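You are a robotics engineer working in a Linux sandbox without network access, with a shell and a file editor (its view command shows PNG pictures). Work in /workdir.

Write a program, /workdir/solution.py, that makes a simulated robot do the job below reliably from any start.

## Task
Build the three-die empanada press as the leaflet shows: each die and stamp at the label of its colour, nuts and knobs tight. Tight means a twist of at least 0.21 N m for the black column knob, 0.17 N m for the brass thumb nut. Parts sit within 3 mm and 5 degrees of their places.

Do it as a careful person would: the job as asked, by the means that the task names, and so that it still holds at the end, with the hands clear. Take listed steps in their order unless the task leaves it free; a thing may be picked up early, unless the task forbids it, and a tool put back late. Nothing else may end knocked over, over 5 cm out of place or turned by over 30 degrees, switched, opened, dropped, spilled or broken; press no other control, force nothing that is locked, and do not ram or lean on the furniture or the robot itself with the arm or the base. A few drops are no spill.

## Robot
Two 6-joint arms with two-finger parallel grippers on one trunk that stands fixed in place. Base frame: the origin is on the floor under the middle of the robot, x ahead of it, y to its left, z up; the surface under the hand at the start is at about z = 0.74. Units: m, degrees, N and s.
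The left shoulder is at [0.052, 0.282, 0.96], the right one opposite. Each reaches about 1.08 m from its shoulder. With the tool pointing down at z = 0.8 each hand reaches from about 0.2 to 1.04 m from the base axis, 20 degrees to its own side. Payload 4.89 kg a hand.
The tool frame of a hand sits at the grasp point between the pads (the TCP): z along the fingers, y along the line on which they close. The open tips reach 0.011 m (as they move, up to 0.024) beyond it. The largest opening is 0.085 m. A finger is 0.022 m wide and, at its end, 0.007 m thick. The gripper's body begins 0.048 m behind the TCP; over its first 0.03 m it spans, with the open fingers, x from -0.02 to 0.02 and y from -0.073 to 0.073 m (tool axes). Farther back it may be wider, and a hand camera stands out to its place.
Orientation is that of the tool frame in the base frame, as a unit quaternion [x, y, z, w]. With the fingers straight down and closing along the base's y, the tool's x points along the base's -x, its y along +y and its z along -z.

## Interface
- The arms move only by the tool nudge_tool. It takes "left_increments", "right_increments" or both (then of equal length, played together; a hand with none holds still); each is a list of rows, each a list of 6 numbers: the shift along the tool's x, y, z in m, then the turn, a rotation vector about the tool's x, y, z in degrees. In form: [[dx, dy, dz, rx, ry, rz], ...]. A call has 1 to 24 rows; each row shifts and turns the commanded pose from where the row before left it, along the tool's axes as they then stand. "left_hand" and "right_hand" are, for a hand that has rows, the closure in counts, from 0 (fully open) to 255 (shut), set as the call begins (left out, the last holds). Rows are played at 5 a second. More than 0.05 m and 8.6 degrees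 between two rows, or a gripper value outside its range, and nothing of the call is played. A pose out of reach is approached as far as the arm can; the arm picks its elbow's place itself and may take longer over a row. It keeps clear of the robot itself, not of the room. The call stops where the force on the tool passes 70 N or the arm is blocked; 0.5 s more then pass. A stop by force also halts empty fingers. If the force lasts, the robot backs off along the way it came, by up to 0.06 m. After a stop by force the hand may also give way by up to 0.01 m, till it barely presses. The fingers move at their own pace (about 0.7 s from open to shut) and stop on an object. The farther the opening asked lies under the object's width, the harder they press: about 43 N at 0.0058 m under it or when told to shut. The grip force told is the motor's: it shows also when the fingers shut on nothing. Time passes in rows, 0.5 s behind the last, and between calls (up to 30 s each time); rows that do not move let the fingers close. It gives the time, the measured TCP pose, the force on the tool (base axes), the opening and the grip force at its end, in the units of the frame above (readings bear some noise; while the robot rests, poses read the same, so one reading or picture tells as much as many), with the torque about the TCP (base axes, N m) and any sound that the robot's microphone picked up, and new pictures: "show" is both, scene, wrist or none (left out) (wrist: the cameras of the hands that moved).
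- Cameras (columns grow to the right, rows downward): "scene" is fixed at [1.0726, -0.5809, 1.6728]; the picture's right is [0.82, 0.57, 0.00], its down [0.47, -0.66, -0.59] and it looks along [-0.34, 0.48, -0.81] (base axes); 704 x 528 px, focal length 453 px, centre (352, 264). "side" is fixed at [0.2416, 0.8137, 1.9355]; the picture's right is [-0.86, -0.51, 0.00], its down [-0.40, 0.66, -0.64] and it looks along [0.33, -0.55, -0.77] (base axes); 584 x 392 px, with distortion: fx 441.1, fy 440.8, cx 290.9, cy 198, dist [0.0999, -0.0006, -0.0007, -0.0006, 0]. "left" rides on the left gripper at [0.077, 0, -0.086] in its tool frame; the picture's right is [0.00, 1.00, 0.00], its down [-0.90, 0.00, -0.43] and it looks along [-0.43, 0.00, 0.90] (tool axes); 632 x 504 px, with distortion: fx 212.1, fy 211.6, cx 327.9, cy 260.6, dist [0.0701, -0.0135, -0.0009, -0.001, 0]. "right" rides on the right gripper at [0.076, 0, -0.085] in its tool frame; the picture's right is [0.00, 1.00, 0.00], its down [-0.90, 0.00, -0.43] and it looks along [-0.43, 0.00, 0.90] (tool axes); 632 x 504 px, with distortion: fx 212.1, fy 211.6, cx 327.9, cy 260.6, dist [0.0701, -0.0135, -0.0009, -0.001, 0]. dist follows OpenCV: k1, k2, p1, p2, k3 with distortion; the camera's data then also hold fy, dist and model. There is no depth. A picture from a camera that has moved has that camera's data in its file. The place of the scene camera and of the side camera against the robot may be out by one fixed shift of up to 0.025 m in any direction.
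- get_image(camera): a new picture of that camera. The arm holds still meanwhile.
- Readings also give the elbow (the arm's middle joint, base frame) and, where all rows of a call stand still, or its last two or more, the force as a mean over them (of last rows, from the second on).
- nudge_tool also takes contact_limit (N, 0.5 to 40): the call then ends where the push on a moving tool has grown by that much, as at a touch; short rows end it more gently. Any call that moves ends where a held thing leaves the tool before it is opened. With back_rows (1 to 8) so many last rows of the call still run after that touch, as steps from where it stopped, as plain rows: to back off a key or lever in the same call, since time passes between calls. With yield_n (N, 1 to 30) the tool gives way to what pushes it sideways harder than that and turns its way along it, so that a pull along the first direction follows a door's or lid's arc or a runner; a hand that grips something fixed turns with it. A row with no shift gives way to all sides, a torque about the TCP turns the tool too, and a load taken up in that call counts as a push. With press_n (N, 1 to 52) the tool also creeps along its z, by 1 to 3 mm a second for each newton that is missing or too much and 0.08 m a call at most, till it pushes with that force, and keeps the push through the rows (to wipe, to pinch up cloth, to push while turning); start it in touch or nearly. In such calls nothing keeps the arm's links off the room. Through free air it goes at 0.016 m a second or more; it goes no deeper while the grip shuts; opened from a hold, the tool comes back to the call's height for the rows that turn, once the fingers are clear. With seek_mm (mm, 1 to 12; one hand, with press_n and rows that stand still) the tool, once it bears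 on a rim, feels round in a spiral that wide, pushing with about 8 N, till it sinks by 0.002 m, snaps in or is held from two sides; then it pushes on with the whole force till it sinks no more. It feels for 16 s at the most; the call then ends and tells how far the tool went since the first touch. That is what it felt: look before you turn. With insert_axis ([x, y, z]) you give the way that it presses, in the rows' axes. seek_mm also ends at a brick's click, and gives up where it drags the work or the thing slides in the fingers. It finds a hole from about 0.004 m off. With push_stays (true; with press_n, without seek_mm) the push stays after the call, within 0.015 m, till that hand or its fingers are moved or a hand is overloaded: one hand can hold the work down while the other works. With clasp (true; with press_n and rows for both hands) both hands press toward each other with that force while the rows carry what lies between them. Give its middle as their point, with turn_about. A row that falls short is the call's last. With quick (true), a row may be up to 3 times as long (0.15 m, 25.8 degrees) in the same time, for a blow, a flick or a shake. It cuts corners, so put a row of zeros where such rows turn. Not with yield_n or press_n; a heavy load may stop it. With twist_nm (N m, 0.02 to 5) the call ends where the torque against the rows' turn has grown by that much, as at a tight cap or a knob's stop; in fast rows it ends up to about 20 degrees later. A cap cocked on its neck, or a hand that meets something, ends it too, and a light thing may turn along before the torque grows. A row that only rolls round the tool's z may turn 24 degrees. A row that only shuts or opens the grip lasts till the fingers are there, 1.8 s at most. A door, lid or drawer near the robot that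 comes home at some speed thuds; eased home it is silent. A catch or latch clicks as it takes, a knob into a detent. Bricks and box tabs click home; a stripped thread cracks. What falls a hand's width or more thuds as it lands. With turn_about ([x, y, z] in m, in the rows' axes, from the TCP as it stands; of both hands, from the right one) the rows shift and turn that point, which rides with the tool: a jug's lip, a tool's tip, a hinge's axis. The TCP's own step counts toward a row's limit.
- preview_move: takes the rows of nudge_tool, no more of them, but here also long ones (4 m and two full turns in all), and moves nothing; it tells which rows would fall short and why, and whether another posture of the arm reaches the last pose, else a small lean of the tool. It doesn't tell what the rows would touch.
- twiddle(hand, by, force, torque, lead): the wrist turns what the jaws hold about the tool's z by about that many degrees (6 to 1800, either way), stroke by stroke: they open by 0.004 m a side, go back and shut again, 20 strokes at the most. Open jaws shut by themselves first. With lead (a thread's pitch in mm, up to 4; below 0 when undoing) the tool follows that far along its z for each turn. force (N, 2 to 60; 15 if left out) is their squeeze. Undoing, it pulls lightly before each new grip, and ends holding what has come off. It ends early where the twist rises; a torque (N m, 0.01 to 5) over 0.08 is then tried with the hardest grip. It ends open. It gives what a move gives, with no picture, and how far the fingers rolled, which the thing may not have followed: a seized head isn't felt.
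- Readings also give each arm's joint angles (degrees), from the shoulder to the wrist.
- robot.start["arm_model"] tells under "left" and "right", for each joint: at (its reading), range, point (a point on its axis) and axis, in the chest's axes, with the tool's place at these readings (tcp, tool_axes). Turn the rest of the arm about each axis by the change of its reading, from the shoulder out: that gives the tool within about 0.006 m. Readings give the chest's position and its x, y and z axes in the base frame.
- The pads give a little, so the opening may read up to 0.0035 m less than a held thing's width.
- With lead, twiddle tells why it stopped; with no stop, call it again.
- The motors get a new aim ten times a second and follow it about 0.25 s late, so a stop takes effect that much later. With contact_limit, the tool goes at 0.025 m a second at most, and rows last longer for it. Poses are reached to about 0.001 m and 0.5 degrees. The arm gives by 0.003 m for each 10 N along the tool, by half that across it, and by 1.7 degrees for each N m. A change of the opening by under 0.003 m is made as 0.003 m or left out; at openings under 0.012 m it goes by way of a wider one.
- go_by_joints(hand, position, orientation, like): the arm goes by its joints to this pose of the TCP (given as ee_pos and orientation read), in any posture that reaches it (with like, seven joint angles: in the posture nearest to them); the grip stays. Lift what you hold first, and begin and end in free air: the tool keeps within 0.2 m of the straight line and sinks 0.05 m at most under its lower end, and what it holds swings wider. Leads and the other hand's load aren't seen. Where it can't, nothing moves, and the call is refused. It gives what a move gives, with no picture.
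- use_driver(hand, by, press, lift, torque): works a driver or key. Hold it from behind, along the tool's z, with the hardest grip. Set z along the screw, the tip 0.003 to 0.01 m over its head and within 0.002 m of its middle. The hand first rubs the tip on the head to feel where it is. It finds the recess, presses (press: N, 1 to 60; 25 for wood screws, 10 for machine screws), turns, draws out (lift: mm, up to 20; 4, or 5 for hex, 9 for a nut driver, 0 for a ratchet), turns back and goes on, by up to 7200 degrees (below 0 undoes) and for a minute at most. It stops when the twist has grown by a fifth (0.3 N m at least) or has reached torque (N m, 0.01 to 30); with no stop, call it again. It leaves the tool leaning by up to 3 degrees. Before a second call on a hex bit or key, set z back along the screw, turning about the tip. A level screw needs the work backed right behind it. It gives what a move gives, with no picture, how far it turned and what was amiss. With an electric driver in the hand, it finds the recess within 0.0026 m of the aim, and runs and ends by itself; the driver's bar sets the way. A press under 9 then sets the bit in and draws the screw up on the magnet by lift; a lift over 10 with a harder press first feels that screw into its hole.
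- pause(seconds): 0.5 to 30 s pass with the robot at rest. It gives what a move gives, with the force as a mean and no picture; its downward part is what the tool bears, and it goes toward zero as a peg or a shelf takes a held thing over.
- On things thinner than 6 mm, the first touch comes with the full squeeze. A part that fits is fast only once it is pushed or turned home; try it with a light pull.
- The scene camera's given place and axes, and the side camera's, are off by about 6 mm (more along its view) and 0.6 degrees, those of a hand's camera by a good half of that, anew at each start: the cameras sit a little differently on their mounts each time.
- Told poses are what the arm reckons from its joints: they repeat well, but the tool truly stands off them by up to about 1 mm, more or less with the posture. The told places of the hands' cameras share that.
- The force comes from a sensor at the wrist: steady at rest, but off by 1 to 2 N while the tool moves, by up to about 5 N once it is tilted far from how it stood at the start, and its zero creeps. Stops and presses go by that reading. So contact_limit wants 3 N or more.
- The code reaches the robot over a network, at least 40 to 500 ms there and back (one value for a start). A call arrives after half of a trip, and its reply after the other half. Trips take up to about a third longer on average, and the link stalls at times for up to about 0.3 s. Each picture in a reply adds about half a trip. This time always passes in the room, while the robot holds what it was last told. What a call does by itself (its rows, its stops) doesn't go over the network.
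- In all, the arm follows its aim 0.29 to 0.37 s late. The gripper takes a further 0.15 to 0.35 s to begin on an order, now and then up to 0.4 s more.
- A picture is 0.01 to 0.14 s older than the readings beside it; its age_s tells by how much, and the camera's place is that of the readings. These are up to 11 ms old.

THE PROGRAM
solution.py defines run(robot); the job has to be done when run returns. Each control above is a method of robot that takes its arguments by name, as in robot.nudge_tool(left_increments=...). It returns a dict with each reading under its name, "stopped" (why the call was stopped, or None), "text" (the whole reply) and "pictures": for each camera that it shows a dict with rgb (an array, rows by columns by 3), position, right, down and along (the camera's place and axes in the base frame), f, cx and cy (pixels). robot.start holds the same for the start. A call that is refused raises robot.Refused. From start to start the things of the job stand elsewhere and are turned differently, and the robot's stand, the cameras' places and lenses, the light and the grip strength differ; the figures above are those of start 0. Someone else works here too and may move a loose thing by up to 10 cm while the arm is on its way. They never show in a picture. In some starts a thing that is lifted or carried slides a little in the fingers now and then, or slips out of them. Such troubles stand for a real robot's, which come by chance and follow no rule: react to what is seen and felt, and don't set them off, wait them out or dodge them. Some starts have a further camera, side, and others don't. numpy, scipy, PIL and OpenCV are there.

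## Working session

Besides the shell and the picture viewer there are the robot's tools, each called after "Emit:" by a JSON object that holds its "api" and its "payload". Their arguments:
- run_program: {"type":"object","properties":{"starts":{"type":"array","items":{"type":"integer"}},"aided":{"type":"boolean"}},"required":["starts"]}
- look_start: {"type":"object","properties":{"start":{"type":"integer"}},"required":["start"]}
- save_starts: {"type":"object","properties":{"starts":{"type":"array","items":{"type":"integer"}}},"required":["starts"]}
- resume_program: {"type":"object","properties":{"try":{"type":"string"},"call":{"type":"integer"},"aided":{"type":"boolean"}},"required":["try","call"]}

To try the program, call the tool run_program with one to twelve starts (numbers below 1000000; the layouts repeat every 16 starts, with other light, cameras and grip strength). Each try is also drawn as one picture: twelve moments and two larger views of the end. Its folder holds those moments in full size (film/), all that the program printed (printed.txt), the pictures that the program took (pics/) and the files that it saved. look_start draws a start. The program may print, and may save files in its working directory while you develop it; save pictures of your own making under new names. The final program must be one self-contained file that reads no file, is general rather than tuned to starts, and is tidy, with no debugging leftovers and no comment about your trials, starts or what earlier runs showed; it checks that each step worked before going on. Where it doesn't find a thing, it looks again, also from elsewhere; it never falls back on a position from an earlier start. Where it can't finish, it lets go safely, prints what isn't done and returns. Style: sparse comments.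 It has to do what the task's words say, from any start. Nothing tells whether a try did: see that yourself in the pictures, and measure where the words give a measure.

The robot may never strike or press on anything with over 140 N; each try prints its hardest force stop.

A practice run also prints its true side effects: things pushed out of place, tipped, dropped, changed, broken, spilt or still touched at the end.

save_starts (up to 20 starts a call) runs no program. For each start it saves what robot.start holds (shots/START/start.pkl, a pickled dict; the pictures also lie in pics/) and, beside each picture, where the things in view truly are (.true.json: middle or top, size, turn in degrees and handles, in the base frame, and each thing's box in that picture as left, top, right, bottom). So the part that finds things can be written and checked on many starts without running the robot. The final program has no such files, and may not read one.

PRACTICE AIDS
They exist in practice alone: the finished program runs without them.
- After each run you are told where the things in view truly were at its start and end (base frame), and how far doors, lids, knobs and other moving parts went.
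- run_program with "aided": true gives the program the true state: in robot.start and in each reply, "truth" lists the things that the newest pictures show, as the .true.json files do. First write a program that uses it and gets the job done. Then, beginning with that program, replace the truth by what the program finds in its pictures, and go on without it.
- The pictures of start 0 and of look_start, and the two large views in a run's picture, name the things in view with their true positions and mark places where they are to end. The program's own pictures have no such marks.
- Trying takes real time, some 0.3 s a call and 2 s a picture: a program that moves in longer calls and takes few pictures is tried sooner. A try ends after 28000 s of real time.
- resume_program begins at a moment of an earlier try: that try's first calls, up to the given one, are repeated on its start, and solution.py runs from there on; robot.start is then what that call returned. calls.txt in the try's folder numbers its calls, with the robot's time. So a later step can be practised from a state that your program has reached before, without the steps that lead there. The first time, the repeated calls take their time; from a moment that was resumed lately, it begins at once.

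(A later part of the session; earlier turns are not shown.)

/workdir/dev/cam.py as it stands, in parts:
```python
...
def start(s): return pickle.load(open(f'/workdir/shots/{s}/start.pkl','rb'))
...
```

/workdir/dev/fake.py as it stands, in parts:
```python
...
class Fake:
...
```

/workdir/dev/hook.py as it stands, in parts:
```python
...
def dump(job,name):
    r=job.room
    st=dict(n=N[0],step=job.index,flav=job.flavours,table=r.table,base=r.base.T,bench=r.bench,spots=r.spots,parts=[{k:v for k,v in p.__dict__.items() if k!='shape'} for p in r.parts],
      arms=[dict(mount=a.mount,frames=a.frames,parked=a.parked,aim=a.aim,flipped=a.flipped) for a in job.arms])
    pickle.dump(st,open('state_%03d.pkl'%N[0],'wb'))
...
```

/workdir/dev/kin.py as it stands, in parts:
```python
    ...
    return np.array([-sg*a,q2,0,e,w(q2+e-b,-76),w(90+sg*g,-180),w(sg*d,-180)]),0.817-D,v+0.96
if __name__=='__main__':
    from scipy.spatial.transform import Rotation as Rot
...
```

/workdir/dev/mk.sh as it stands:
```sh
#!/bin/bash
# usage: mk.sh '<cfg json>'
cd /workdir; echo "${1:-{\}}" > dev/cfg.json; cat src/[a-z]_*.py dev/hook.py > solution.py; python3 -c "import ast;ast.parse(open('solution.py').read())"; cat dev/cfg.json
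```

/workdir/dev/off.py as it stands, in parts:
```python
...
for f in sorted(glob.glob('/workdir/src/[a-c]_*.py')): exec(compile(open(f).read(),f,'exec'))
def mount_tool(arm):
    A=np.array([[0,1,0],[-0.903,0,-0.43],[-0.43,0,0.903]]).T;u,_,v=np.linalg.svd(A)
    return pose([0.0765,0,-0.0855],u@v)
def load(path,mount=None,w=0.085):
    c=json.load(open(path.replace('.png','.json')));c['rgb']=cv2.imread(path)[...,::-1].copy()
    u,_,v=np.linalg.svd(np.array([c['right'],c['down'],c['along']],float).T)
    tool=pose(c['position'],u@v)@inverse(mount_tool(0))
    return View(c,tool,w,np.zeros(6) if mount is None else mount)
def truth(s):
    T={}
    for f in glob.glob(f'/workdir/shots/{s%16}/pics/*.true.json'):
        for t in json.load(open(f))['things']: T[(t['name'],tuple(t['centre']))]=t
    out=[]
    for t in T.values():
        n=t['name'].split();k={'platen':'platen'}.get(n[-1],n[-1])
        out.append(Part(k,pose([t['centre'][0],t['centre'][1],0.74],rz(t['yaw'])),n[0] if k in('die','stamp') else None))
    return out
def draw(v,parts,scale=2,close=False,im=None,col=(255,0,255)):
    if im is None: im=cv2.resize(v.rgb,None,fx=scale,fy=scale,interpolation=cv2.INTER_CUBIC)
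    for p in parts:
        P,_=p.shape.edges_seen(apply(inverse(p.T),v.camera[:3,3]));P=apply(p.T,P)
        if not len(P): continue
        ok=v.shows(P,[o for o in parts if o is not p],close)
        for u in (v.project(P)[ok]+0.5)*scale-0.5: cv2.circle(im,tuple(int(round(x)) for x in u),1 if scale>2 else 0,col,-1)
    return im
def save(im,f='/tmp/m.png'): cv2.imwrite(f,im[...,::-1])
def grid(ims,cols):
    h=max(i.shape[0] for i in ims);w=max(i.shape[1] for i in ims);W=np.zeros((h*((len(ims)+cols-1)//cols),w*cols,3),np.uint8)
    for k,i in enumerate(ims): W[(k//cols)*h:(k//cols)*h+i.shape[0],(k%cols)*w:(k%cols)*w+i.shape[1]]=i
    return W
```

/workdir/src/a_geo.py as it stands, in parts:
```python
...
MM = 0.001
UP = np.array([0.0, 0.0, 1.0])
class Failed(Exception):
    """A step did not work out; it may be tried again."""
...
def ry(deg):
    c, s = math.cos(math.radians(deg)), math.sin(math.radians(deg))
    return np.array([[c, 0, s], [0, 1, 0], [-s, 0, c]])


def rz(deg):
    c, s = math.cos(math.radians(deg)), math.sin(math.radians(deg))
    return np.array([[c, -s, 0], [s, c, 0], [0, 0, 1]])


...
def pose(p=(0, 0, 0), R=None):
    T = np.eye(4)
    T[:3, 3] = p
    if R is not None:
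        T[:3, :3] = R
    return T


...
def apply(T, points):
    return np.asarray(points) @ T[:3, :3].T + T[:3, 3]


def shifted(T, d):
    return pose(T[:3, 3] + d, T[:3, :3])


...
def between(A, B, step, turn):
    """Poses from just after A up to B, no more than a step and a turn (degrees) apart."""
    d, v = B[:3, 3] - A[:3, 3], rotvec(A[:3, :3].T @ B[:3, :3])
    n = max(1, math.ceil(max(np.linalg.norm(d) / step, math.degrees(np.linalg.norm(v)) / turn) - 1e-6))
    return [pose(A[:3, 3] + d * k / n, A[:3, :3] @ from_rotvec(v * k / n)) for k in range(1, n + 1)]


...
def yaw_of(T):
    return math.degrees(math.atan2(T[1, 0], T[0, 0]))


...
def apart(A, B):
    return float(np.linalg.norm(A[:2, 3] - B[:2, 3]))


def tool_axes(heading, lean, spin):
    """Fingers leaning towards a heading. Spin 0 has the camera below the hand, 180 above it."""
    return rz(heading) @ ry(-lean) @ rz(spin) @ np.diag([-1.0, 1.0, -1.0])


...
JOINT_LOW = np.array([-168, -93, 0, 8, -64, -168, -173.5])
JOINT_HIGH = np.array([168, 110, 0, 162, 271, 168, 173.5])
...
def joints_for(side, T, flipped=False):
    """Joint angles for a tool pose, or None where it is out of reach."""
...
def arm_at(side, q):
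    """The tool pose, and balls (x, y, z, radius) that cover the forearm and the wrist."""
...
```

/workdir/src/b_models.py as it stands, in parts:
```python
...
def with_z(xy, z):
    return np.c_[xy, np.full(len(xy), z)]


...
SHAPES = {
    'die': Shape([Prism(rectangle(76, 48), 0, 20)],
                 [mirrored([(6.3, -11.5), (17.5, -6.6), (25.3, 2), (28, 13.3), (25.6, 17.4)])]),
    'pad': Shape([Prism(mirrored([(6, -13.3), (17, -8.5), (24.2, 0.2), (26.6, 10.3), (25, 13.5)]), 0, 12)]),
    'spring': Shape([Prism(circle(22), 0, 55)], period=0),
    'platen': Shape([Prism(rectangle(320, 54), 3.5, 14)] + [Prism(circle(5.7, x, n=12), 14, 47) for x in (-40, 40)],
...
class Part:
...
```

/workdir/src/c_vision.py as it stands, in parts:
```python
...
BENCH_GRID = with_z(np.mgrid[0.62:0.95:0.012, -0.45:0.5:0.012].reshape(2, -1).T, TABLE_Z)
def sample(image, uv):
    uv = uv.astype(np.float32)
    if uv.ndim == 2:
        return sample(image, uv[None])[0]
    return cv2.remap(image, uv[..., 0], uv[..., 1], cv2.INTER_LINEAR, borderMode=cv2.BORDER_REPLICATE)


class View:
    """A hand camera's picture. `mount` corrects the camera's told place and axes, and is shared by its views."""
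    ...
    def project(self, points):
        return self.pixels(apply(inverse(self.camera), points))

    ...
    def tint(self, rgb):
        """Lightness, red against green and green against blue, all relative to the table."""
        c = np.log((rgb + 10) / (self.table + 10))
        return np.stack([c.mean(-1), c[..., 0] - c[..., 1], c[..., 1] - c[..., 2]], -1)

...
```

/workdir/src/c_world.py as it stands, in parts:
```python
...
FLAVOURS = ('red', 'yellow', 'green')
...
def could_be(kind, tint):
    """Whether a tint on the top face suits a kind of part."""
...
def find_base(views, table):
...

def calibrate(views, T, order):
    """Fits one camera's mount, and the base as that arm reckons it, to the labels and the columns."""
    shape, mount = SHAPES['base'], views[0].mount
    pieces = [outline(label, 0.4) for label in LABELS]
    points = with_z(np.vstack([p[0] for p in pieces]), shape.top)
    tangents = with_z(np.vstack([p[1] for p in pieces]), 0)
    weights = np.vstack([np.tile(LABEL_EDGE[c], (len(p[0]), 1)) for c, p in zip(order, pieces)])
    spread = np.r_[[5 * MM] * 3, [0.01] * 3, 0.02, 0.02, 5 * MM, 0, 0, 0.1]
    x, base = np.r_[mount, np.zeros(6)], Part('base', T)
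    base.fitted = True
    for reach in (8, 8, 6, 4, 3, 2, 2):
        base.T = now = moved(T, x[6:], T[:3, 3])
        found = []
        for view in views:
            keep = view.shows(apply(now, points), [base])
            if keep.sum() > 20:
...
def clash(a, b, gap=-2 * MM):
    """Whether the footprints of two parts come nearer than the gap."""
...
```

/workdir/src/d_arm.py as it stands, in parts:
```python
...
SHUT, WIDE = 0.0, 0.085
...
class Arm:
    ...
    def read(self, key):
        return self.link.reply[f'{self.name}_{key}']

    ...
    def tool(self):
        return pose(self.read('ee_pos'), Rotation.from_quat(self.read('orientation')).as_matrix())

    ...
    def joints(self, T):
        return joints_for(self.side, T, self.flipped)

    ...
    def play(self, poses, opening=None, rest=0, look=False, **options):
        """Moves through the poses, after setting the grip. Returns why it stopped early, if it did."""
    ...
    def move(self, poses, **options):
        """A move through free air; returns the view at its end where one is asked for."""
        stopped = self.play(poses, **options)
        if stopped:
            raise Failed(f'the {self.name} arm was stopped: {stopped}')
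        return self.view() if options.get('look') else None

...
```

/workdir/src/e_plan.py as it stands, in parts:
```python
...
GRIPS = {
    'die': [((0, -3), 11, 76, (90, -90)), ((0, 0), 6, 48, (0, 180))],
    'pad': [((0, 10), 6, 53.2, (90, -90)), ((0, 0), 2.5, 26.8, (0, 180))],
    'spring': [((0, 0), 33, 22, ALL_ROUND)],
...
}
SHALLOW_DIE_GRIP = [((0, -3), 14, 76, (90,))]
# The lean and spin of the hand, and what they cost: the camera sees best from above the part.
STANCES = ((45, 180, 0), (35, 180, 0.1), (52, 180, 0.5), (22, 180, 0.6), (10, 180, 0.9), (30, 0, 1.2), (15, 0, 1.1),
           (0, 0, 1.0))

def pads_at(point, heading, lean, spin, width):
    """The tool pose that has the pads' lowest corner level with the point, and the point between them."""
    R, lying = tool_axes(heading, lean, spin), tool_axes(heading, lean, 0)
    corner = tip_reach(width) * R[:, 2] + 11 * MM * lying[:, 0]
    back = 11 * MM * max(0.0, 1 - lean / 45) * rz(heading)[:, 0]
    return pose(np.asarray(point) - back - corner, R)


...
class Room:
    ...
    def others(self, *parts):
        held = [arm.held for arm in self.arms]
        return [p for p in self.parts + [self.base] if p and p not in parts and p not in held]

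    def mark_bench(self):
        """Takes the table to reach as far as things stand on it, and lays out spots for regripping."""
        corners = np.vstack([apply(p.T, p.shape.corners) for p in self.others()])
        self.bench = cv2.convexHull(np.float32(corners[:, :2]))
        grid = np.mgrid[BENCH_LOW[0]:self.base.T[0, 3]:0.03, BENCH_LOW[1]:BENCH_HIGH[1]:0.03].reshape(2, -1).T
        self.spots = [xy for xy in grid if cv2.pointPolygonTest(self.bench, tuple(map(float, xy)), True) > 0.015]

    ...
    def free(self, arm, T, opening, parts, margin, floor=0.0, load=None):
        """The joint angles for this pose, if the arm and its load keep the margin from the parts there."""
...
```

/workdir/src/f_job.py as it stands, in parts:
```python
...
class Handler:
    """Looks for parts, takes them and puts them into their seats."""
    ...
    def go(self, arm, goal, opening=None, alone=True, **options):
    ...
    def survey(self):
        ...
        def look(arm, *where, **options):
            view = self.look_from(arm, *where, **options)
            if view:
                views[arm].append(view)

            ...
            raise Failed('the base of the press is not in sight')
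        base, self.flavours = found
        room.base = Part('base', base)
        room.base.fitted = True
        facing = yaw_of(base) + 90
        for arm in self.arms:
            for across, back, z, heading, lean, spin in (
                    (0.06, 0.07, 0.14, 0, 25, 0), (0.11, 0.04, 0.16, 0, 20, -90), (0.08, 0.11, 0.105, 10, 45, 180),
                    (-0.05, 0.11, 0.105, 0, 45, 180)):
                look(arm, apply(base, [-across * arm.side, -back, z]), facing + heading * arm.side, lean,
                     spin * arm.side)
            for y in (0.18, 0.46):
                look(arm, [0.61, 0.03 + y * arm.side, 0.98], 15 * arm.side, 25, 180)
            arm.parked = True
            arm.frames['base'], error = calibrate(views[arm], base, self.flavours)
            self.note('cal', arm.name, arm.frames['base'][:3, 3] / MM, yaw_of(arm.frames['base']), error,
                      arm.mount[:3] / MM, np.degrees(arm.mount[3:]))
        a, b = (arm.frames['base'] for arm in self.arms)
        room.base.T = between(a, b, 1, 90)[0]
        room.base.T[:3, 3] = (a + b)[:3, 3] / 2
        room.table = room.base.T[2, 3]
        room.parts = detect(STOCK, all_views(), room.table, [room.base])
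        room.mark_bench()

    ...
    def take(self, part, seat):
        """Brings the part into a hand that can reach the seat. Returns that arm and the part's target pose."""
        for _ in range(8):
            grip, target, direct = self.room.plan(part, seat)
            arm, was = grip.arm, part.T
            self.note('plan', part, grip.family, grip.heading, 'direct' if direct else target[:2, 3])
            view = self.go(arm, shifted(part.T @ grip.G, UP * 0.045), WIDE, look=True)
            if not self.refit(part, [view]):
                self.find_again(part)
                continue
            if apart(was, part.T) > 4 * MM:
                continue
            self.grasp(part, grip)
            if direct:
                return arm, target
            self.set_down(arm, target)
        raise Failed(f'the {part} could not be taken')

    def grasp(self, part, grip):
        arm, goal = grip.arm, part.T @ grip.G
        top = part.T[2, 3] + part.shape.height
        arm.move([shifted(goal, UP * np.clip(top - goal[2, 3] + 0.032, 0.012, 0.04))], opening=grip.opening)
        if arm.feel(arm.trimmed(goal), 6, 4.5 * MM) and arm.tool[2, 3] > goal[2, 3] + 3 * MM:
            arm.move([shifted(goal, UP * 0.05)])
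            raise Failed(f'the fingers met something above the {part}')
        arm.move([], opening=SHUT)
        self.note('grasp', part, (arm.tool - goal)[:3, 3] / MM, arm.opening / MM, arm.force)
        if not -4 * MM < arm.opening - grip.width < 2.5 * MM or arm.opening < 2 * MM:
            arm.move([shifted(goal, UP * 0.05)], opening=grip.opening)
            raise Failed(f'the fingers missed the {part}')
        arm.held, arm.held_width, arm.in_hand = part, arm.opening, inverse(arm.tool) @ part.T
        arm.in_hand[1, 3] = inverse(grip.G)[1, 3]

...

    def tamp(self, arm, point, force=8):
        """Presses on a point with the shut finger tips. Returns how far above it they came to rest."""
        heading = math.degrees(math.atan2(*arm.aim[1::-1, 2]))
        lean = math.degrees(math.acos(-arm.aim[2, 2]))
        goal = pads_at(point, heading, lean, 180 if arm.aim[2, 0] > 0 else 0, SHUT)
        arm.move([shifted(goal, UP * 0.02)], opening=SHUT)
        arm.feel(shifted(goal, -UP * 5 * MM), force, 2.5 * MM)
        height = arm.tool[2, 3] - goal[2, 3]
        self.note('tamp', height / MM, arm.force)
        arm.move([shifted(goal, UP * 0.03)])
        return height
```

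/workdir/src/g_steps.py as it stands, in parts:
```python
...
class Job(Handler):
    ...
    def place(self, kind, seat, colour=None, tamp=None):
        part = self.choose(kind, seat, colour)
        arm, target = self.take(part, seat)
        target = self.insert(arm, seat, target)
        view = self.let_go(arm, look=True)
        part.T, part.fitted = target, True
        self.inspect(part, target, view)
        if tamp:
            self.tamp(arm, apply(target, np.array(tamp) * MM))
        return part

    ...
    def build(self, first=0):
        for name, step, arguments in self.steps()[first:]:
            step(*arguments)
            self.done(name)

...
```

Emit:
{"api": "run_program", "payload": {"starts": [0,14,13,2]}}

```text
start 0: the program ran to its end; ended at 60 s after 17 calls; force stops 0; side effects: none; picture: runs/010_start0/film.png
truly, at the start (base frame, m): red empanada die middle [0.641, 0.282, 0.75], turned 66.0 degrees; ejector pad middle [0.69, 0.385, 0.746], turned -113.0 degrees; red flavour stamp middle [0.678, -0.203, 0.757], turned -96.0 degrees; yellow empanada die middle [0.819, 0.201, 0.75], turned -90.0 degrees; ejector pad middle [0.664, 0.489, 0.746], turned -178.0 degrees; yellow flavour stamp middle [0.661, -0.132, 0.757], turned -109.0 degrees; green empanada die middle [0.866, 0.427, 0.75], turned -62.0 degrees; ejector pad middle [0.829, 0.059, 0.746], turned -105.0 degrees; green flavour stamp middle [0.684, -0.329, 0.757], turned -7.0 degrees; crimping platen middle [0.733, 0.043, 0.763], turned -92.0 degrees; blue clamp bar middle [0.908, 0.304, 0.745], turned -9.0 degrees; return spring middle [0.791, 0.45, 0.767], turned 59.0 degrees; stop collar middle [0.879, -0.502, 0.744], turned 31.0 degrees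; return spring middle [0.648, 0.539, 0.767], turned -130.0 degrees; stop collar middle [0.65, -0.412, 0.744], turned -113.0 degrees; black column knob middle [0.873, -0.345, 0.751], turned 14.0 degrees
truly, at the end (base frame, m): red empanada die middle [0.641, 0.282, 0.75], turned 66.0 degrees; ejector pad middle [0.69, 0.385, 0.746], turned -113.0 degrees; red flavour stamp middle [0.678, -0.203, 0.757], turned -96.0 degrees; yellow empanada die middle [0.819, 0.201, 0.75], turned -90.0 degrees; ejector pad middle [0.664, 0.489, 0.746], turned -178.0 degrees; yellow flavour stamp middle [0.661, -0.132, 0.757], turned -109.0 degrees; green empanada die middle [0.866, 0.427, 0.75], turned -62.0 degrees; ejector pad middle [0.829, 0.059, 0.746], turned -105.0 degrees; green flavour stamp middle [0.684, -0.329, 0.757], turned -7.0 degrees; crimping platen middle [0.733, 0.043, 0.763], turned -92.0 degrees; blue clamp bar middle [0.908, 0.304, 0.745], turned -9.0 degrees; return spring middle [0.791, 0.45, 0.767], turned 59.0 degrees; stop collar middle [0.879, -0.502, 0.744], turned 31.0 degrees; return spring middle [0.648, 0.539, 0.767], turned -130.0 degrees; stop collar middle [0.65, -0.412, 0.744], turned -113.0 degrees; black column knob middle [0.873, -0.345, 0.751], turned 14.0 degrees

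start 14: the program ran to its end; ended at 52 s after 16 calls; force stops 0; side effects: none; picture: runs/010_start14/film.png
truly, at the start (base frame, m): red empanada die middle [0.737, 0.329, 0.75], turned -68.0 degrees; ejector pad middle [0.862, 0.32, 0.746], turned -123.0 degrees; red flavour stamp middle [0.842, -0.209, 0.757], turned -147.0 degrees; yellow empanada die middle [0.961, 0.392, 0.75], turned -109.0 degrees; ejector pad middle [0.916, 0.132, 0.746], turned -147.0 degrees; yellow flavour stamp middle [0.731, -0.18, 0.757], turned -12.0 degrees; green empanada die middle [0.795, 0.442, 0.75], turned 34.0 degrees; ejector pad middle [0.938, 0.51, 0.746], turned -32.0 degrees; green flavour stamp middle [0.734, -0.234, 0.757], turned 120.0 degrees; crimping platen middle [0.732, 0.092, 0.763], turned -93.0 degrees; blue clamp bar middle [0.891, -0.013, 0.745], turned -90.0 degrees; return spring middle [0.84, 0.522, 0.767], turned -79.0 degrees; stop collar middle [0.955, -0.251, 0.744], turned 169.0 degrees; return spring middle [0.717, 0.484, 0.767], turned -90.0 degrees; stop collar middle [0.945, -0.188, 0.744], turned -13.0 degrees; black column knob middle [0.908, -0.302, 0.751], turned -102.0 degrees
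truly, at the end (base frame, m): red empanada die middle [0.737, 0.329, 0.75], turned -68.0 degrees; ejector pad middle [0.862, 0.32, 0.746], turned -123.0 degrees; red flavour stamp middle [0.842, -0.209, 0.757], turned -147.0 degrees; yellow empanada die middle [0.961, 0.392, 0.75], turned -109.0 degrees; ejector pad middle [0.916, 0.132, 0.746], turned -147.0 degrees; yellow flavour stamp middle [0.731, -0.18, 0.757], turned -12.0 degrees; green empanada die middle [0.795, 0.442, 0.75], turned 34.0 degrees; ejector pad middle [0.938, 0.51, 0.746], turned -32.0 degrees; green flavour stamp middle [0.734, -0.234, 0.757], turned 120.0 degrees; crimping platen middle [0.732, 0.092, 0.763], turned -93.0 degrees; blue clamp bar middle [0.891, -0.013, 0.745], turned -90.0 degrees; return spring middle [0.84, 0.522, 0.767], turned -79.0 degrees; stop collar middle [0.955, -0.251, 0.744], turned 169.0 degrees; return spring middle [0.717, 0.484, 0.767], turned -90.0 degrees; stop collar middle [0.945, -0.188, 0.744], turned -13.0 degrees; black column knob middle [0.908, -0.302, 0.751], turned -102.0 degrees

start 13: the program ran to its end; ended at 58 s after 17 calls; force stops 0; side effects: none; picture: runs/010_start13/film.png
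truly, at the start (base frame, m): red empanada die middle [0.716, 0.121, 0.75], turned 150.0 degrees; ejector pad middle [1.014, 0.201, 0.746], turned 98.0 degrees; red flavour stamp middle [0.681, -0.309, 0.757], turned -100.0 degrees; yellow empanada die middle [0.83, 0.127, 0.75], turned 76.0 degrees; ejector pad middle [0.672, 0.394, 0.746], turned 17.0 degrees; yellow flavour stamp middle [0.759, -0.382, 0.757], turned -86.0 degrees; green empanada die middle [0.862, 0.322, 0.75], turned -68.0 degrees; ejector pad middle [0.637, 0.213, 0.746], turned -102.0 degrees; green flavour stamp middle [0.749, -0.469, 0.757], turned -34.0 degrees; crimping platen middle [0.652, -0.105, 0.763], turned -88.0 degrees; blue clamp bar middle [0.759, -0.108, 0.745], turned 84.0 degrees; return spring middle [0.836, 0.025, 0.767], turned 24.0 degrees; stop collar middle [0.777, -0.293, 0.744], turned 82.0 degrees; return spring middle [0.827, 0.433, 0.767], turned 91.0 degrees; stop collar middle [0.644, -0.502, 0.744], turned -176.0 degrees; black column knob middle [0.661, -0.42, 0.751], turned -66.0 degrees
truly, at the end (base frame, m): red empanada die middle [0.716, 0.121, 0.75], turned 150.0 degrees; ejector pad middle [1.014, 0.201, 0.746], turned 98.0 degrees; red flavour stamp middle [0.681, -0.309, 0.757], turned -100.0 degrees; yellow empanada die middle [0.83, 0.127, 0.75], turned 76.0 degrees; ejector pad middle [0.672, 0.394, 0.746], turned 17.0 degrees; yellow flavour stamp middle [0.759, -0.382, 0.757], turned -86.0 degrees; green empanada die middle [0.862, 0.322, 0.75], turned -68.0 degrees; ejector pad middle [0.637, 0.213, 0.746], turned -102.0 degrees; green flavour stamp middle [0.749, -0.469, 0.757], turned -34.0 degrees; crimping platen middle [0.652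, -0.105, 0.763], turned -88.0 degrees; blue clamp bar middle [0.759, -0.108, 0.745], turned 84.0 degrees; return spring middle [0.836, 0.025, 0.767], turned 24.0 degrees; stop collar middle [0.777, -0.293, 0.744], turned 82.0 degrees; return spring middle [0.827, 0.433, 0.767], turned 91.0 degrees; stop collar middle [0.644, -0.502, 0.744], turned -176.0 degrees; black column knob middle [0.661, -0.42, 0.751], turned -66.0 degrees

start 2: the program ran to its end; ended at 56 s after 17 calls; force stops 0; side effects: none; picture: runs/010_start2/film.png
truly, at the start (base frame, m): red empanada die middle [0.71, 0.379, 0.75], turned -85.0 degrees; ejector pad middle [0.998, 0.494, 0.746], turned 146.0 degrees; red flavour stamp middle [0.7, -0.102, 0.757], turned 65.0 degrees; yellow empanada die middle [0.797, 0.254, 0.75], turned -55.0 degrees; ejector pad middle [0.677, 0.604, 0.746], turned -78.0 degrees; yellow flavour stamp middle [0.707, -0.047, 0.757], turned 177.0 degrees; green empanada die middle [0.853, 0.362, 0.75], turned -39.0 degrees; ejector pad middle [0.695, 0.483, 0.746], turned -58.0 degrees; green flavour stamp middle [0.792, -0.235, 0.757], turned -144.0 degrees; crimping platen middle [0.686, 0.158, 0.763], turned -90.0 degrees; blue clamp bar middle [0.872, -0.02, 0.745], turned -104.0 degrees; return spring middle [0.646, 0.541, 0.767], turned -13.0 degrees; stop collar middle [0.758, 0.017, 0.744], turned 25.0 degrees; return spring middle [0.903, 0.258, 0.767], turned -19.0 degrees; stop collar middle [0.898, -0.241, 0.744], turned -106.0 degrees; black column knob middle [0.872, -0.339, 0.751], turned 153.0 degrees
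truly, at the end (base frame, m): red empanada die middle [0.71, 0.379, 0.75], turned -85.0 degrees; ejector pad middle [0.998, 0.494, 0.746], turned 146.0 degrees; red flavour stamp middle [0.7, -0.102, 0.757], turned 65.0 degrees; yellow empanada die middle [0.797, 0.254, 0.75], turned -55.0 degrees; ejector pad middle [0.677, 0.604, 0.746], turned -78.0 degrees; yellow flavour stamp middle [0.707, -0.047, 0.757], turned 177.0 degrees; green empanada die middle [0.853, 0.362, 0.75], turned -39.0 degrees; ejector pad middle [0.695, 0.483, 0.746], turned -58.0 degrees; green flavour stamp middle [0.792, -0.235, 0.757], turned -144.0 degrees; crimping platen middle [0.686, 0.158, 0.763], turned -90.0 degrees; blue clamp bar middle [0.872, -0.02, 0.745], turned -104.0 degrees; return spring middle [0.646, 0.541, 0.767], turned -13.0 degrees; stop collar middle [0.758, 0.017, 0.744], turned 25.0 degrees; return spring middle [0.903, 0.258, 0.767], turned -19.0 degrees; stop collar middle [0.898, -0.241, 0.744], turned -106.0 degrees; black column knob middle [0.872, -0.339, 0.751], turned 153.0 degrees
```

```bash
cd /workdir; cat runs/010_start*/log.txt; cat >> dev/off.py <<'EOF'
def vload(run,n):
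    d=pickle.load(open(f'/workdir/runs/{run}/v/{n:03d}.pkl','rb'));pic=dict(d['pic']);pic['rgb']=cv2.imread(f'/workdir/runs/{run}/v/{n:03d}.png')[...,::-1].copy()
    v=View(pic,d['tool'],d['opening'],d['mount'].copy());v.d=d;v.parts=[]
    for k,T,c,f in d['parts']:
        p=Part(k,T,c);p.fitted=f;v.parts.append(p)
    return v
def state(run,n=None):
    f=sorted(glob.glob(f'/workdir/runs/{run}/state_*.pkl'))
    return pickle.load(open(f[0] if n is None else f[n],'rb'))
def vnums(run): return [int(f[-7:-4]) for f in sorted(glob.glob(f'/workdir/runs/{run}/v/*.pkl'))]
EOF
cd dev; python3 - <<'EOF'
exec(open('off.py').read())
for s in (0,2,13,14):
    st=state(f'010_start{s}');tr=truth(s);E=[]
    for d in st['parts']:
        t=min([t for t in tr if t.kind==d['kind']] or [None],key=lambda t:0 if t is None else apart(t.T,d['T']))
        if t is not None and apart(t.T,d['T'])<0.01: E.append((d['T']-t.T)[:2,3]*1000)
    print(s,len(st['parts']),len(E),np.mean(E,0).round(1),np.abs(E).max(0).round(1),vnums(f'010_start{s}'))
r='010_start14';save(grid([vload(r,n).rgb[:380] for n in vnums(r)[4:10]],3))
EOF
```

```text
11 38 cal left [929 29.9 740.7] -90.10 0.15 [-1.5 -0.3 3.1] [0.16 0.04 -0.22]
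17 60 cal right [930.6 29.7 741.5] -90.07 0.19 [-2.1 0.2 -9.6] [0.16 0.06 0.13]
17 60 DONE look the table over cpu 25
11 37 cal left [928.4 -70.8 741.1] -90.08 0.14 [-1 -0.7 3.9] [-0.01 -0.2 0.27]
17 57 cal right [927.9 -71.3 741.1] -90.06 0.18 [1.5 -0.6 2.5] [0.23 -0.09 0.2]
17 57 DONE look the table over cpu 23
11 34 cal left [1028 77.7 740.9] -90.11 0.18 [-0.2 -0.8 6.7] [-0.36 0.14 -0.45]
16 52 cal right [1027 78.4 743.2] -90.05 0.20 [-3.9 -0.1 -6.9] [-0.1 -0.12 -0.21]
16 52 DONE look the table over cpu 19
11 35 cal left [980.7 129.3 740.4] -90.01 0.15 [-0.1 -1.9 2.3] [-0.17 -0.28 0.21]
17 56 cal right [979.4 128.9 741.1] -90.00 0.17 [-2 2.9 -2.5] [-0.37 0.09 -0.02]
17 56 DONE look the table over cpu 20
0 19 16 [-0.1  0.3] [1.5 1. ] [1, 2, 3, 4, 5, 6, 7, 8, 9, 11, 12, 13, 14, 15, 16, 17]
2 19 16 [-0.2 -0.8] [1.2 2.7] [1, 2, 3, 4, 5, 6, 7, 8, 9, 11, 12, 13, 14, 15, 16, 17]
13 19 16 [-2.  -0.8] [3.2 2.2] [1, 2, 3, 4, 5, 6, 7, 8, 9, 11, 12, 13, 14, 15, 16, 17]
14 18 15 [-2.6 -1.2] [3.3 2.7] [1, 2, 3, 4, 5, 6, 7, 8, 9, 11, 12, 13, 14, 15, 16]
```

View /tmp/m.png

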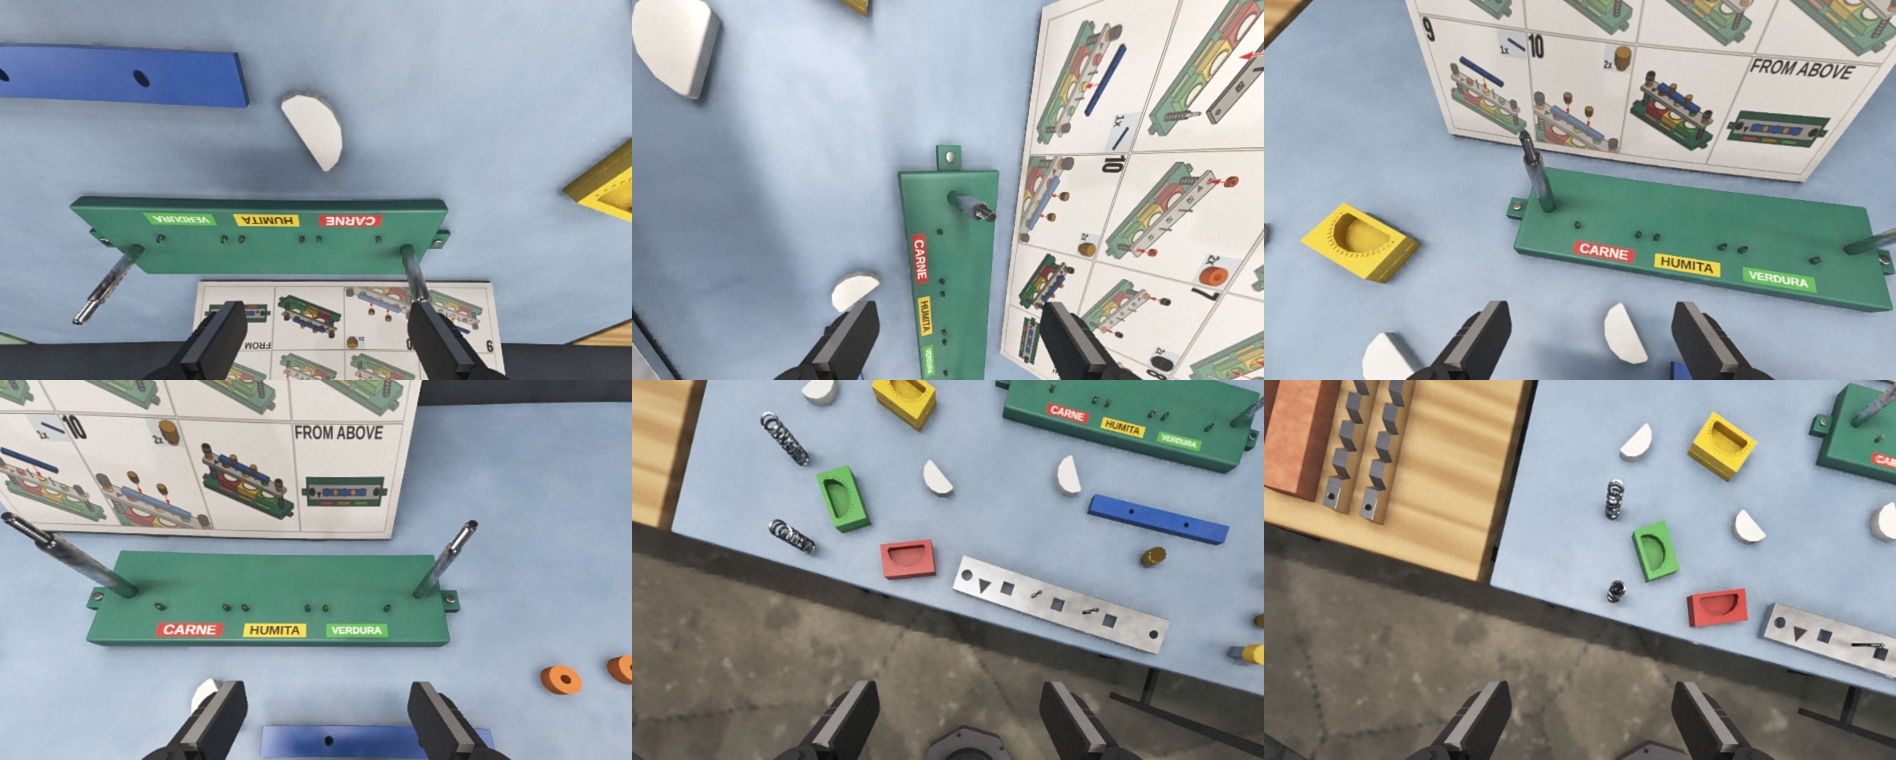

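```bash
cd /workdir/src; python3 - <<'EOF'
s=open('f_job.py').read()
s=s.replace("""            for y in (0.18, 0.46):
                look(arm, [0.61, 0.03 + y * arm.side, 0.98], 15 * arm.side, 25, 180)
            arm.parked = True
            arm.frames['base'], error = calibrate(views[arm], base, self.flavours)
""","""            rough, _ = calibrate(views[arm], base, self.flavours, 5 * MM)
            spot = apply(rough, [-0.09 * arm.side, 0.025, SHAPES['base'].top])
            felt = shifted(rough, UP * self.touch(arm, spot, 6 * MM))
            self.note('rough', rough[:3, 3] / MM, (felt - rough)[2, 3] / MM)
            for y in (0.2, 0.46):
                look(arm, [base[0, 3] - 0.27, 0.03 + y * arm.side, 0.97], 15 * arm.side, 25, 180)
            arm.parked = True
            arm.frames['base'], error = calibrate(views[arm], felt, self.flavours, 0)
""")
s=s.replace("(-0.05, 0.11, 0.105, 0, 45, 180)","(-0.04, 0.12, 0.105, -8, 45, 180)")
i=s.index("    def tamp(self")
s=s[:i]+'''    def touch(self, arm, point, doubt=4 * MM, force=4):
        """Presses on a point with the shut finger tips. Returns how far above it they came to rest."""
        options = []
        for swing, (lean, spin, cost) in itertools.product(range(-60, 61, 10), STANCES):
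            goal = pads_at(point, swing, lean, spin, SHUT)
            q = arm.joints(shifted(goal, -UP * doubt))
            if q is not None and q[3] > 15:
                options.append((cost + np.abs(q - arm.read('joint angles')).max() / 40, goal))
        for _, goal in sorted(options, key=lambda o: o[0]):
            if self.room.free(arm, shifted(goal, UP * 0.012), SHUT, self.room.others(), 3 * MM, -1) is not None:
                break
        else:
            raise Failed('the finger tips cannot get to the spot')
        self.go(arm, shifted(goal, UP * (doubt + 6 * MM)), SHUT)
        if not arm.feel(shifted(goal, -UP * doubt), force, 2 * MM, rest=1):
            arm.move([shifted(goal, UP * 0.03)])
            raise Failed('the finger tips felt nothing')
        height = arm.tool[2, 3] - goal[2, 3]
        self.note('touch', height / MM, arm.force)
        arm.move([shifted(goal, UP * 0.03)])
        return height

'''
open('f_job.py','w').write(s)
s=open('g_steps.py').read()
s=s.replace("self.tamp(arm, apply(target, np.array(tamp) * MM))","self.touch(arm, apply(target, np.array(tamp) * MM), force=8)")
open('g_steps.py','w').write(s)
s=open('c_world.py').read()
s=s.replace("def calibrate(views, T, order):","def calibrate(views, T, order, height_doubt):").replace("0.02, 0.02, 5 * MM, 0, 0, 0.1]","0.02, 0.02, height_doubt, 0, 0, 0.1]").replace("[[5 * MM] * 3","[[6 * MM] * 3")
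s=s.replace("points = with_z(np.vstack([p[0] for p in pieces]), shape.top)","points = with_z(np.vstack([p[0] for p in pieces]), shape.top + 0.5 * MM)")
open('c_world.py','w').write(s)
EOF
cd ../dev; python3 - <<'EOF'
exec(open('off.py').read())
B={}
for s in range(16):
    V=[load(f'/workdir/shots/{s}/pics/000_{a}.png') for a in('left','right')]
    r=find_base(V,0.74)
    p=r[0][:2,3];B[s]=(round((p[0]-0.93)/0.05)*0.05+0.93,round((p[1]-0.03)/0.05)*0.05+0.03)
    print(s,p.round(3),round(yaw_of(r[0])),r[1][0][0]+r[1][1][0],end='; ')
pickle.dump(B,open('bases.pkl','wb'))
EOF
cat > dry.py <<'EOF'
exec(open('fake.py').read())
exec(open('off.py').read().split("def mount_tool")[0].split('\n')[0]);src=open('off.py').read();exec(src[src.index('def truth('):src.index('def draw(')])
B=pickle.load(open('bases.pkl','rb'))
class Dry(Job):
    def survey(self):
        r=self.room;r.base=Part('base',pose([*B[S%16],0.74],rz(-90)));r.base.fitted=True;r.parts=truth(S);self.flavours=FLAVOURS
        rng=np.random.default_rng(S)
        if S>=16:
            for p in r.parts:
                if p.kind!='platen' and p.kind!='bar': p.T=p.T@pose(R=rz(rng.uniform(0,360)))
        r.mark_bench()
        for k in('nut','nut','knob'):
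            while 1:
                p=Part(k,pose([rng.uniform(B[S%16][0]-0.3,0.95),rng.uniform(-0.45,-0.05),0.74]))
                if not any(clash(p,o,0.03) for o in r.others()): break
            r.parts.append(p)
        r.mark_bench()
        for a in self.arms: a.frames['base']=r.base.T
    def note(self,*w):
        if w[0]=='plan': self.log.append('%s:%s%d/%d%s'%(w[1].kind[:3],w[2][0][0],w[2][3],w[2][4]//180,'' if isinstance(w[4],str) else '*'))
    def refit(self,*a,**k): return True
    def check_hold(self,*a): pass
    def inspect(self,*a): return True
    def grasp(self,part,grip): self.link.robot.width=grip.width;Job.grasp(self,part,grip)
    def done(self,n): pass
Arm.view=lambda s:None
def feel(self,goal,limit=5,step=0.003,**o):
    self.play(between(self.aim,goal,step,2));return self.held is None and self.opening>0 and False
Arm.feel=feel
_t=Handler.touch
def touch(self,arm,point,doubt=0.004,force=4):
    self.link.robot.width=0
    try: _t(self,arm,point,doubt,force)
    except Failed as e:
        if 'nothing' not in str(e): raise
    return 0
Handler.touch=touch
if __name__=='__main__':
  for S in map(int,sys.argv[1:]):
    f=Fake(pickle.load(open(f'/workdir/shots/{S%16}/start.pkl','rb')));j=Dry(f);j.log=[];t0=time.time()
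    try: j.build()
    except Failed as e: j.log.append('FAIL '+str(e))
    print(S,'%.0fs rows %d calls %d'%(time.time()-t0,f.rows,f.calls),' '.join(j.log),flush=True)
EOF
timeout 500 python3 dry.py 0 1 2 13 14
```

```text
0 [0.93  0.119] -92 gy; 1 [0.981 0.029] 90 ry; 2 [0.844 0.375] 2 ry; 3 [ 0.927 -0.018] -88 ry; 4 [0.974 0.047] -91 ry; 5 [ 0.675 -0.673] 180 gr; 6 [0.902 0.285] 174 rg; 7 [ 0.93  -0.018] -89 yg; 8 [0.927 0.08 ] -87 ry; 9 [0.923 0.062] -92 gy; 10 [0.923 0.04 ] -89 gy; 11 [ 0.675 -0.558] 0 ry; 12 [ 0.92  -0.079] -92 ry; 13 [0.927 0.054] -90 yg; 14 [1.024 0.076] 90 ry; 15 [ 0.527 -0.673] -88 ry; 0 6s rows 940 calls 115 die:l22/1 die:l30/0 die:r45/1 pad:l30/0 pad:l22/1 pad:r45/1 spr:l45/1 spr:l45/1 pla:r45/1 col:l45/1 col:r45/1
1 8s rows 1158 calls 149 die:l35/1* die:l35/1 die:l10/1* die:r35/1 die:r45/1 pad:l10/1* pad:l45/1 pad:r45/1 pad:l10/1* pad:l45/1 spr:l45/1 spr:l45/1 pla:r45/1 col:r45/1* col:l45/1 col:r45/1
2 5s rows 56 calls 9 die:l35/1 FAIL no way to take the green die
13 11s rows 1000 calls 123 die:l22/1 die:l45/1 die:l10/1 pad:l45/1 pad:r45/1 pad:l22/1* pad:r45/1 spr:l45/1 spr:r45/1 pla:r45/1 col:l45/1 col:r45/1
14 13s rows 450 calls 66 die:l35/1 die:l52/1 die:l35/1* die:l35/1 pad:l30/0 pad:l35/1* pad:l45/1 FAIL no hand reaches the place of the pad
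```

```bash
cd /workdir/src; python3 - <<'EOF'
s=open('e_plan.py').read()
s=s.replace("""'die': [((0, -3), 11, 76, (90, -90)), ((0, 0), 6, 48, (0, 180))],""","""'die': [((0, -6), 10, 76, (90, -90)), ((0, 0), 6, 48, (0, 180))],""")
s=s.replace("""'pad': [((0, 10), 6, 53.2, (90, -90)), ((0, 0), 2.5, 26.8, (0, 180))],""","""'pad': [((-1, 5.8), 6, 51.8, (77, -103)), ((1, 5.8), 6, 51.8, (103, -77)), ((0, 0), 2.5, 26.8, (0, 180))],""")
s=s.replace("[((0, -3), 14, 76, (90,))]","[((0, -4), 14, 76, (90,))]")
open('e_plan.py','w').write(s)
EOF
cd ../dev; python3 - <<'EOF'
exec(open('off.py').read())
B={}
for s in range(16):
    v=load(f'/workdir/shots/{s}/pics/000_scene.png');v.free[:]=1;v.table=np.median(sample(v.image,v.project(BENCH_GRID)),axis=0)
    pts=np.mgrid[0.8:1.15:0.003,-0.3:0.4:0.003].transpose(1,2,0);t=v.tint(sample(v.image,v.project(np.dstack([pts,np.full(pts.shape[:2],0.758)]))))
    g=cv2.blur(could_be('base',t).astype(np.float32),(113,35));p=pts[np.unravel_index(g.argmax(),g.shape)]
    B[s]=(round((p[0]-0.93)/0.05)*0.05+0.93,round((p[1]-0.03)/0.05)*0.05+0.03)
    print(s,p.round(3),np.round(B[s],2),end='; ')
pickle.dump(B,open('bases.pkl','wb'))
EOF
(timeout 550 python3 dry.py 0 1 2 3 4 5 6 7 > /tmp/a.txt 2>&1 &  timeout 550 python3 dry.py 8 9 10 11 12 13 14 15 > /tmp/b.txt 2>&1; wait); echo; cat /tmp/a.txt /tmp/b.txt
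```

```text
0 [0.923 0.03 ] [0.93 0.03]; 1 [1.004 0.045] [0.98 0.03]; 2 [0.98 0.12] [0.98 0.13]; 3 [ 0.929 -0.024] [ 0.93 -0.02]; 4 [1.004 0.081] [0.98 0.08]; 5 [ 0.92  -0.024] [ 0.93 -0.02]; 6 [0.992 0.027] [0.98 0.03]; 7 [ 0.929 -0.033] [ 0.93 -0.02]; 8 [0.929 0.09 ] [0.93 0.08]; 9 [0.914 0.027] [0.93 0.03]; 10 [ 0.926 -0.015] [ 0.93 -0.02]; 11 [0.989 0.078] [0.98 0.08]; 12 [ 0.947 -0.084] [ 0.93 -0.07]; 13 [ 0.923 -0.072] [ 0.93 -0.07]; 14 [1.025 0.087] [1.03 0.08]; 15 [ 0.926 -0.066] [ 0.93 -0.07]; 
0 7s rows 916 calls 117 die:l35/1 die:l35/1* die:r45/1 die:r45/1 pad:l22/1 pad:l30/0 pad:r45/1 spr:l45/1 spr:l45/1 pla:l45/1 col:l45/1 col:r45/1
1 8s rows 1126 calls 142 die:l30/0 die:l10/1* die:r35/1 die:r45/1 pad:l10/1* pad:l45/1 pad:l30/0 pad:l10/1* pad:r45/1 spr:l45/1 spr:l45/1 pla:r45/1 col:r45/1* col:l45/1 col:r45/1
2 6s rows 902 calls 120 die:l30/0 die:l35/1 die:l35/1 pad:l30/0 pad:l10/1* pad:l45/1 pad:l45/1* pad:l30/0 spr:l45/1 spr:l45/1 pla:l45/1 col:l45/1 col:r45/1
3 13s rows 938 calls 118 die:r45/1 die:l22/1* die:l45/1 die:r45/1 pad:l45/1 pad:l30/0 pad:l35/1 spr:l45/1 spr:l45/1 pla:l45/1 col:l45/1 col:r45/1
4 7s rows 988 calls 124 die:l35/1 die:l10/1* die:l45/1 die:l35/1 pad:l30/0 pad:l30/0 pad:l35/1* pad:r45/1 spr:l45/1 spr:l45/1 pla:l22/1 col:l52/1 col:r45/1
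5 7s rows 981 calls 123 die:l45/1 die:r22/1 die:l22/1 pad:l45/1 pad:l30/0 pad:l22/1* pad:r45/1 spr:l45/1 spr:l45/1 pla:l45/1 col:r45/1 col:r45/1
6 8s rows 1040 calls 129 die:l35/1 die:l35/1* die:l45/1 die:r45/1 pad:l35/1 pad:l30/0 pad:l22/1* pad:r45/1 spr:l45/1 spr:r45/1 pla:l45/1 col:l45/1 col:r45/1
7 7s rows 845 calls 110 die:l35/1 die:l45/1 die:r45/1 pad:l35/1 pad:l30/0 pad:r45/1 spr:l45/1 spr:l45/1 pla:r45/1 col:r45/1 col:r45/1
8 9s rows 1030 calls 124 die:l35/1 die:l10/1* die:r45/1 die:l22/1 pad:l22/1 pad:l35/1 pad:l15/0 spr:l45/1 spr:l45/1 pla:r45/1 col:l45/1 col:r45/1
9 7s rows 1110 calls 137 die:r45/1 die:l22/1* die:r45/1 die:l35/1* die:r45/1 pad:l22/1 pad:l0/0* pad:l45/1 pad:l35/1 spr:l45/1 spr:r45/1 pla:r45/1 col:r45/1 col:r45/1
10 18s rows 934 calls 117 die:l22/1 die:l30/0 die:l22/1 pad:l45/1 pad:l45/1 pad:l10/1* pad:l45/1 spr:r45/1 spr:r45/1 pla:r45/1 col:l45/1 col:r45/1
11 6s rows 822 calls 107 die:l30/0 die:l45/1 die:l35/1 pad:l22/1 pad:l30/0 pad:l30/0 spr:l45/1 spr:r45/1 pla:l45/1 col:l45/1 col:r45/1
12 8s rows 1029 calls 125 die:r45/1 die:l35/1* die:r22/1 die:r35/1 pad:l30/0 pad:r45/1 pad:r45/1 spr:l45/1 spr:r45/1 pla:l45/1 col:r45/1 col:r35/1
13 8s rows 1039 calls 130 die:l30/0 die:l45/1 die:l22/1* die:r35/1 pad:l45/1 pad:r45/1 pad:l30/0* pad:r45/1 spr:l45/1 spr:r45/1 pla:r45/1 col:l45/1 col:r45/1
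14 5s rows 456 calls 68 die:l35/1 die:l52/1 die:l22/1* die:l30/0 pad:l45/1 pad:l35/1* pad:l45/1 FAIL no hand reaches the place of the pad
15 8s rows 920 calls 116 die:l30/0 die:r35/1 die:l45/1 pad:l30/0 pad:l10/1* pad:r45/1 pad:r10/1 spr:l45/1 spr:r45/1 pla:r45/1 col:r45/1 col:r45/1
```

```bash
cd /workdir/dev; python3 - <<'EOF'
exec(open('fake.py').read())
JOINT_HIGH[6]=180;JOINT_LOW[6]=-180;JOINT_LOW[3]=0
T=pose([1.033,0.0,0.768+0.0055],rz(-90))
for xy,w,h in (((-1,5.8),51.8,77),((1,5.8),51.8,103),((0,8),53.2,90)):
  for sg in (1,-1):
    o=[]
    for lean in (40,45,50,55,60):
        G=pads_at(np.r_[xy,6]*MM,h,lean,180,w*MM);q=joints_for(sg,T@G)
        o.append(None if q is None else (round(q[3]),round(q[6]),round(float((arm_at(sg,q)[1]@[0,0,1,-1]).min()-0.74),3)))
    print(h,sg,o)
EOF
```

```text
77 1 [None, (14, -177, 0.094), (21, -178, 0.07), (24, -178, 0.046), (26, -178, 0.021)]
77 -1 [None, None, None, None, None]
103 1 [None, None, None, None, None]
103 -1 [None, (14, -177, 0.094), (21, -178, 0.07), (24, -178, 0.046), (26, -178, 0.021)]
90 1 [None, None, None, (7, -168, 0.048), (9, -170, 0.023)]
90 -1 [None, None, None, (7, -168, 0.048), (9, -170, 0.023)]
```

```bash
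cd /workdir/src; python3 - <<'EOF'
s=open('e_plan.py').read()
s=s.replace("""STANCES = ((45, 180, 0), (35, 180, 0.1), (52, 180, 0.5), (22, 180, 0.6), (10, 180, 0.9), (30, 0, 1.2), (15, 0, 1.1),
           (0, 0, 1.0))""","""STANCES = ((45, 180, 0), (35, 180, 0.1), (52, 180, 0.5), (22, 180, 0.6), (10, 180, 0.9),
           (0, 0, 1.0), (15, 0, 1.2), (30, 0, 1.5), (47, 0, 2.5))""")
open('e_plan.py','w').write(s)
s=open('f_job.py').read()
s=s.replace("""            view = self.go(arm, shifted(part.T @ grip.G, UP * 0.045), WIDE, look=True)
""","""            view = self.go(arm, self.viewpoint(part, grip), WIDE, look=True)
""")
s=s.replace("""    def grasp(self, part, grip):
        arm, goal = grip.arm, part.T @ grip.G
        top = part.T[2, 3] + part.shape.height
        arm.move([shifted(goal, UP * np.clip(top - goal[2, 3] + 0.032, 0.012, 0.04))], opening=grip.opening)
""","""    def viewpoint(self, part, grip):
        \"\"\"A pose over the grip, stood up where the camera would otherwise see the part from the side.\"\"\"
        T = shifted(part.T @ grip.G, UP * 0.045)
        if T[2, 0] < -0.1:
            upright = T @ pose(R=ry(math.degrees(math.asin(T[2, 0]))))
            if self.room.free(grip.arm, upright, WIDE, self.room.others(), 0.01) is not None:
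                return upright
        return T

    def grasp(self, part, grip):
        arm, goal = grip.arm, part.T @ grip.G
        top = part.T[2, 3] + part.shape.height
        ready = shifted(goal, UP * np.clip(top - goal[2, 3] + 0.032, 0.012, 0.04))
        arm.move([shifted(goal, UP * 0.045), ready], opening=grip.opening)
""")
open('f_job.py','w').write(s)
EOF
cd ../dev; python3 - <<'EOF'
exec(open('fake.py').read())
T=pose(R=tool_axes(20,30,0));print(T[2,0],(T@pose(R=ry(math.degrees(math.asin(T[2,0])))))[:3,2])
EOF
timeout 550 python3 dry.py 14 30; ./mk.sh '{}'
```

```text
-0.49999999999999994 [ 0.81379768  0.29619813 -0.5       ]
14 4s rows 804 calls 106 die:l35/1 die:l52/1 die:l47/0 pad:l45/1 pad:l47/0 pad:l47/0 spr:l45/1 spr:l52/1 pla:l45/1 col:l52/1 col:r45/1
30 5s rows 1097 calls 141 die:l35/1 die:l35/1* die:r52/1 die:l0/0* die:l45/1 pad:l35/1* pad:l45/1 pad:l47/0 pad:l0/0* pad:l47/0 spr:l45/1 spr:l52/1 pla:l45/1 col:l52/1 col:r45/1
{}
```

```bash
cd /workdir; sed -i 's/ry(math.degrees(math.asin(T\[2, 0\])))/ry(-math.degrees(math.asin(T[2, 0])))/' src/f_job.py; grep -n "upright = " src/f_job.py; dev/mk.sh '{}'
```

```text
172:            upright = T @ pose(R=ry(-math.degrees(math.asin(T[2, 0]))))
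{}
```

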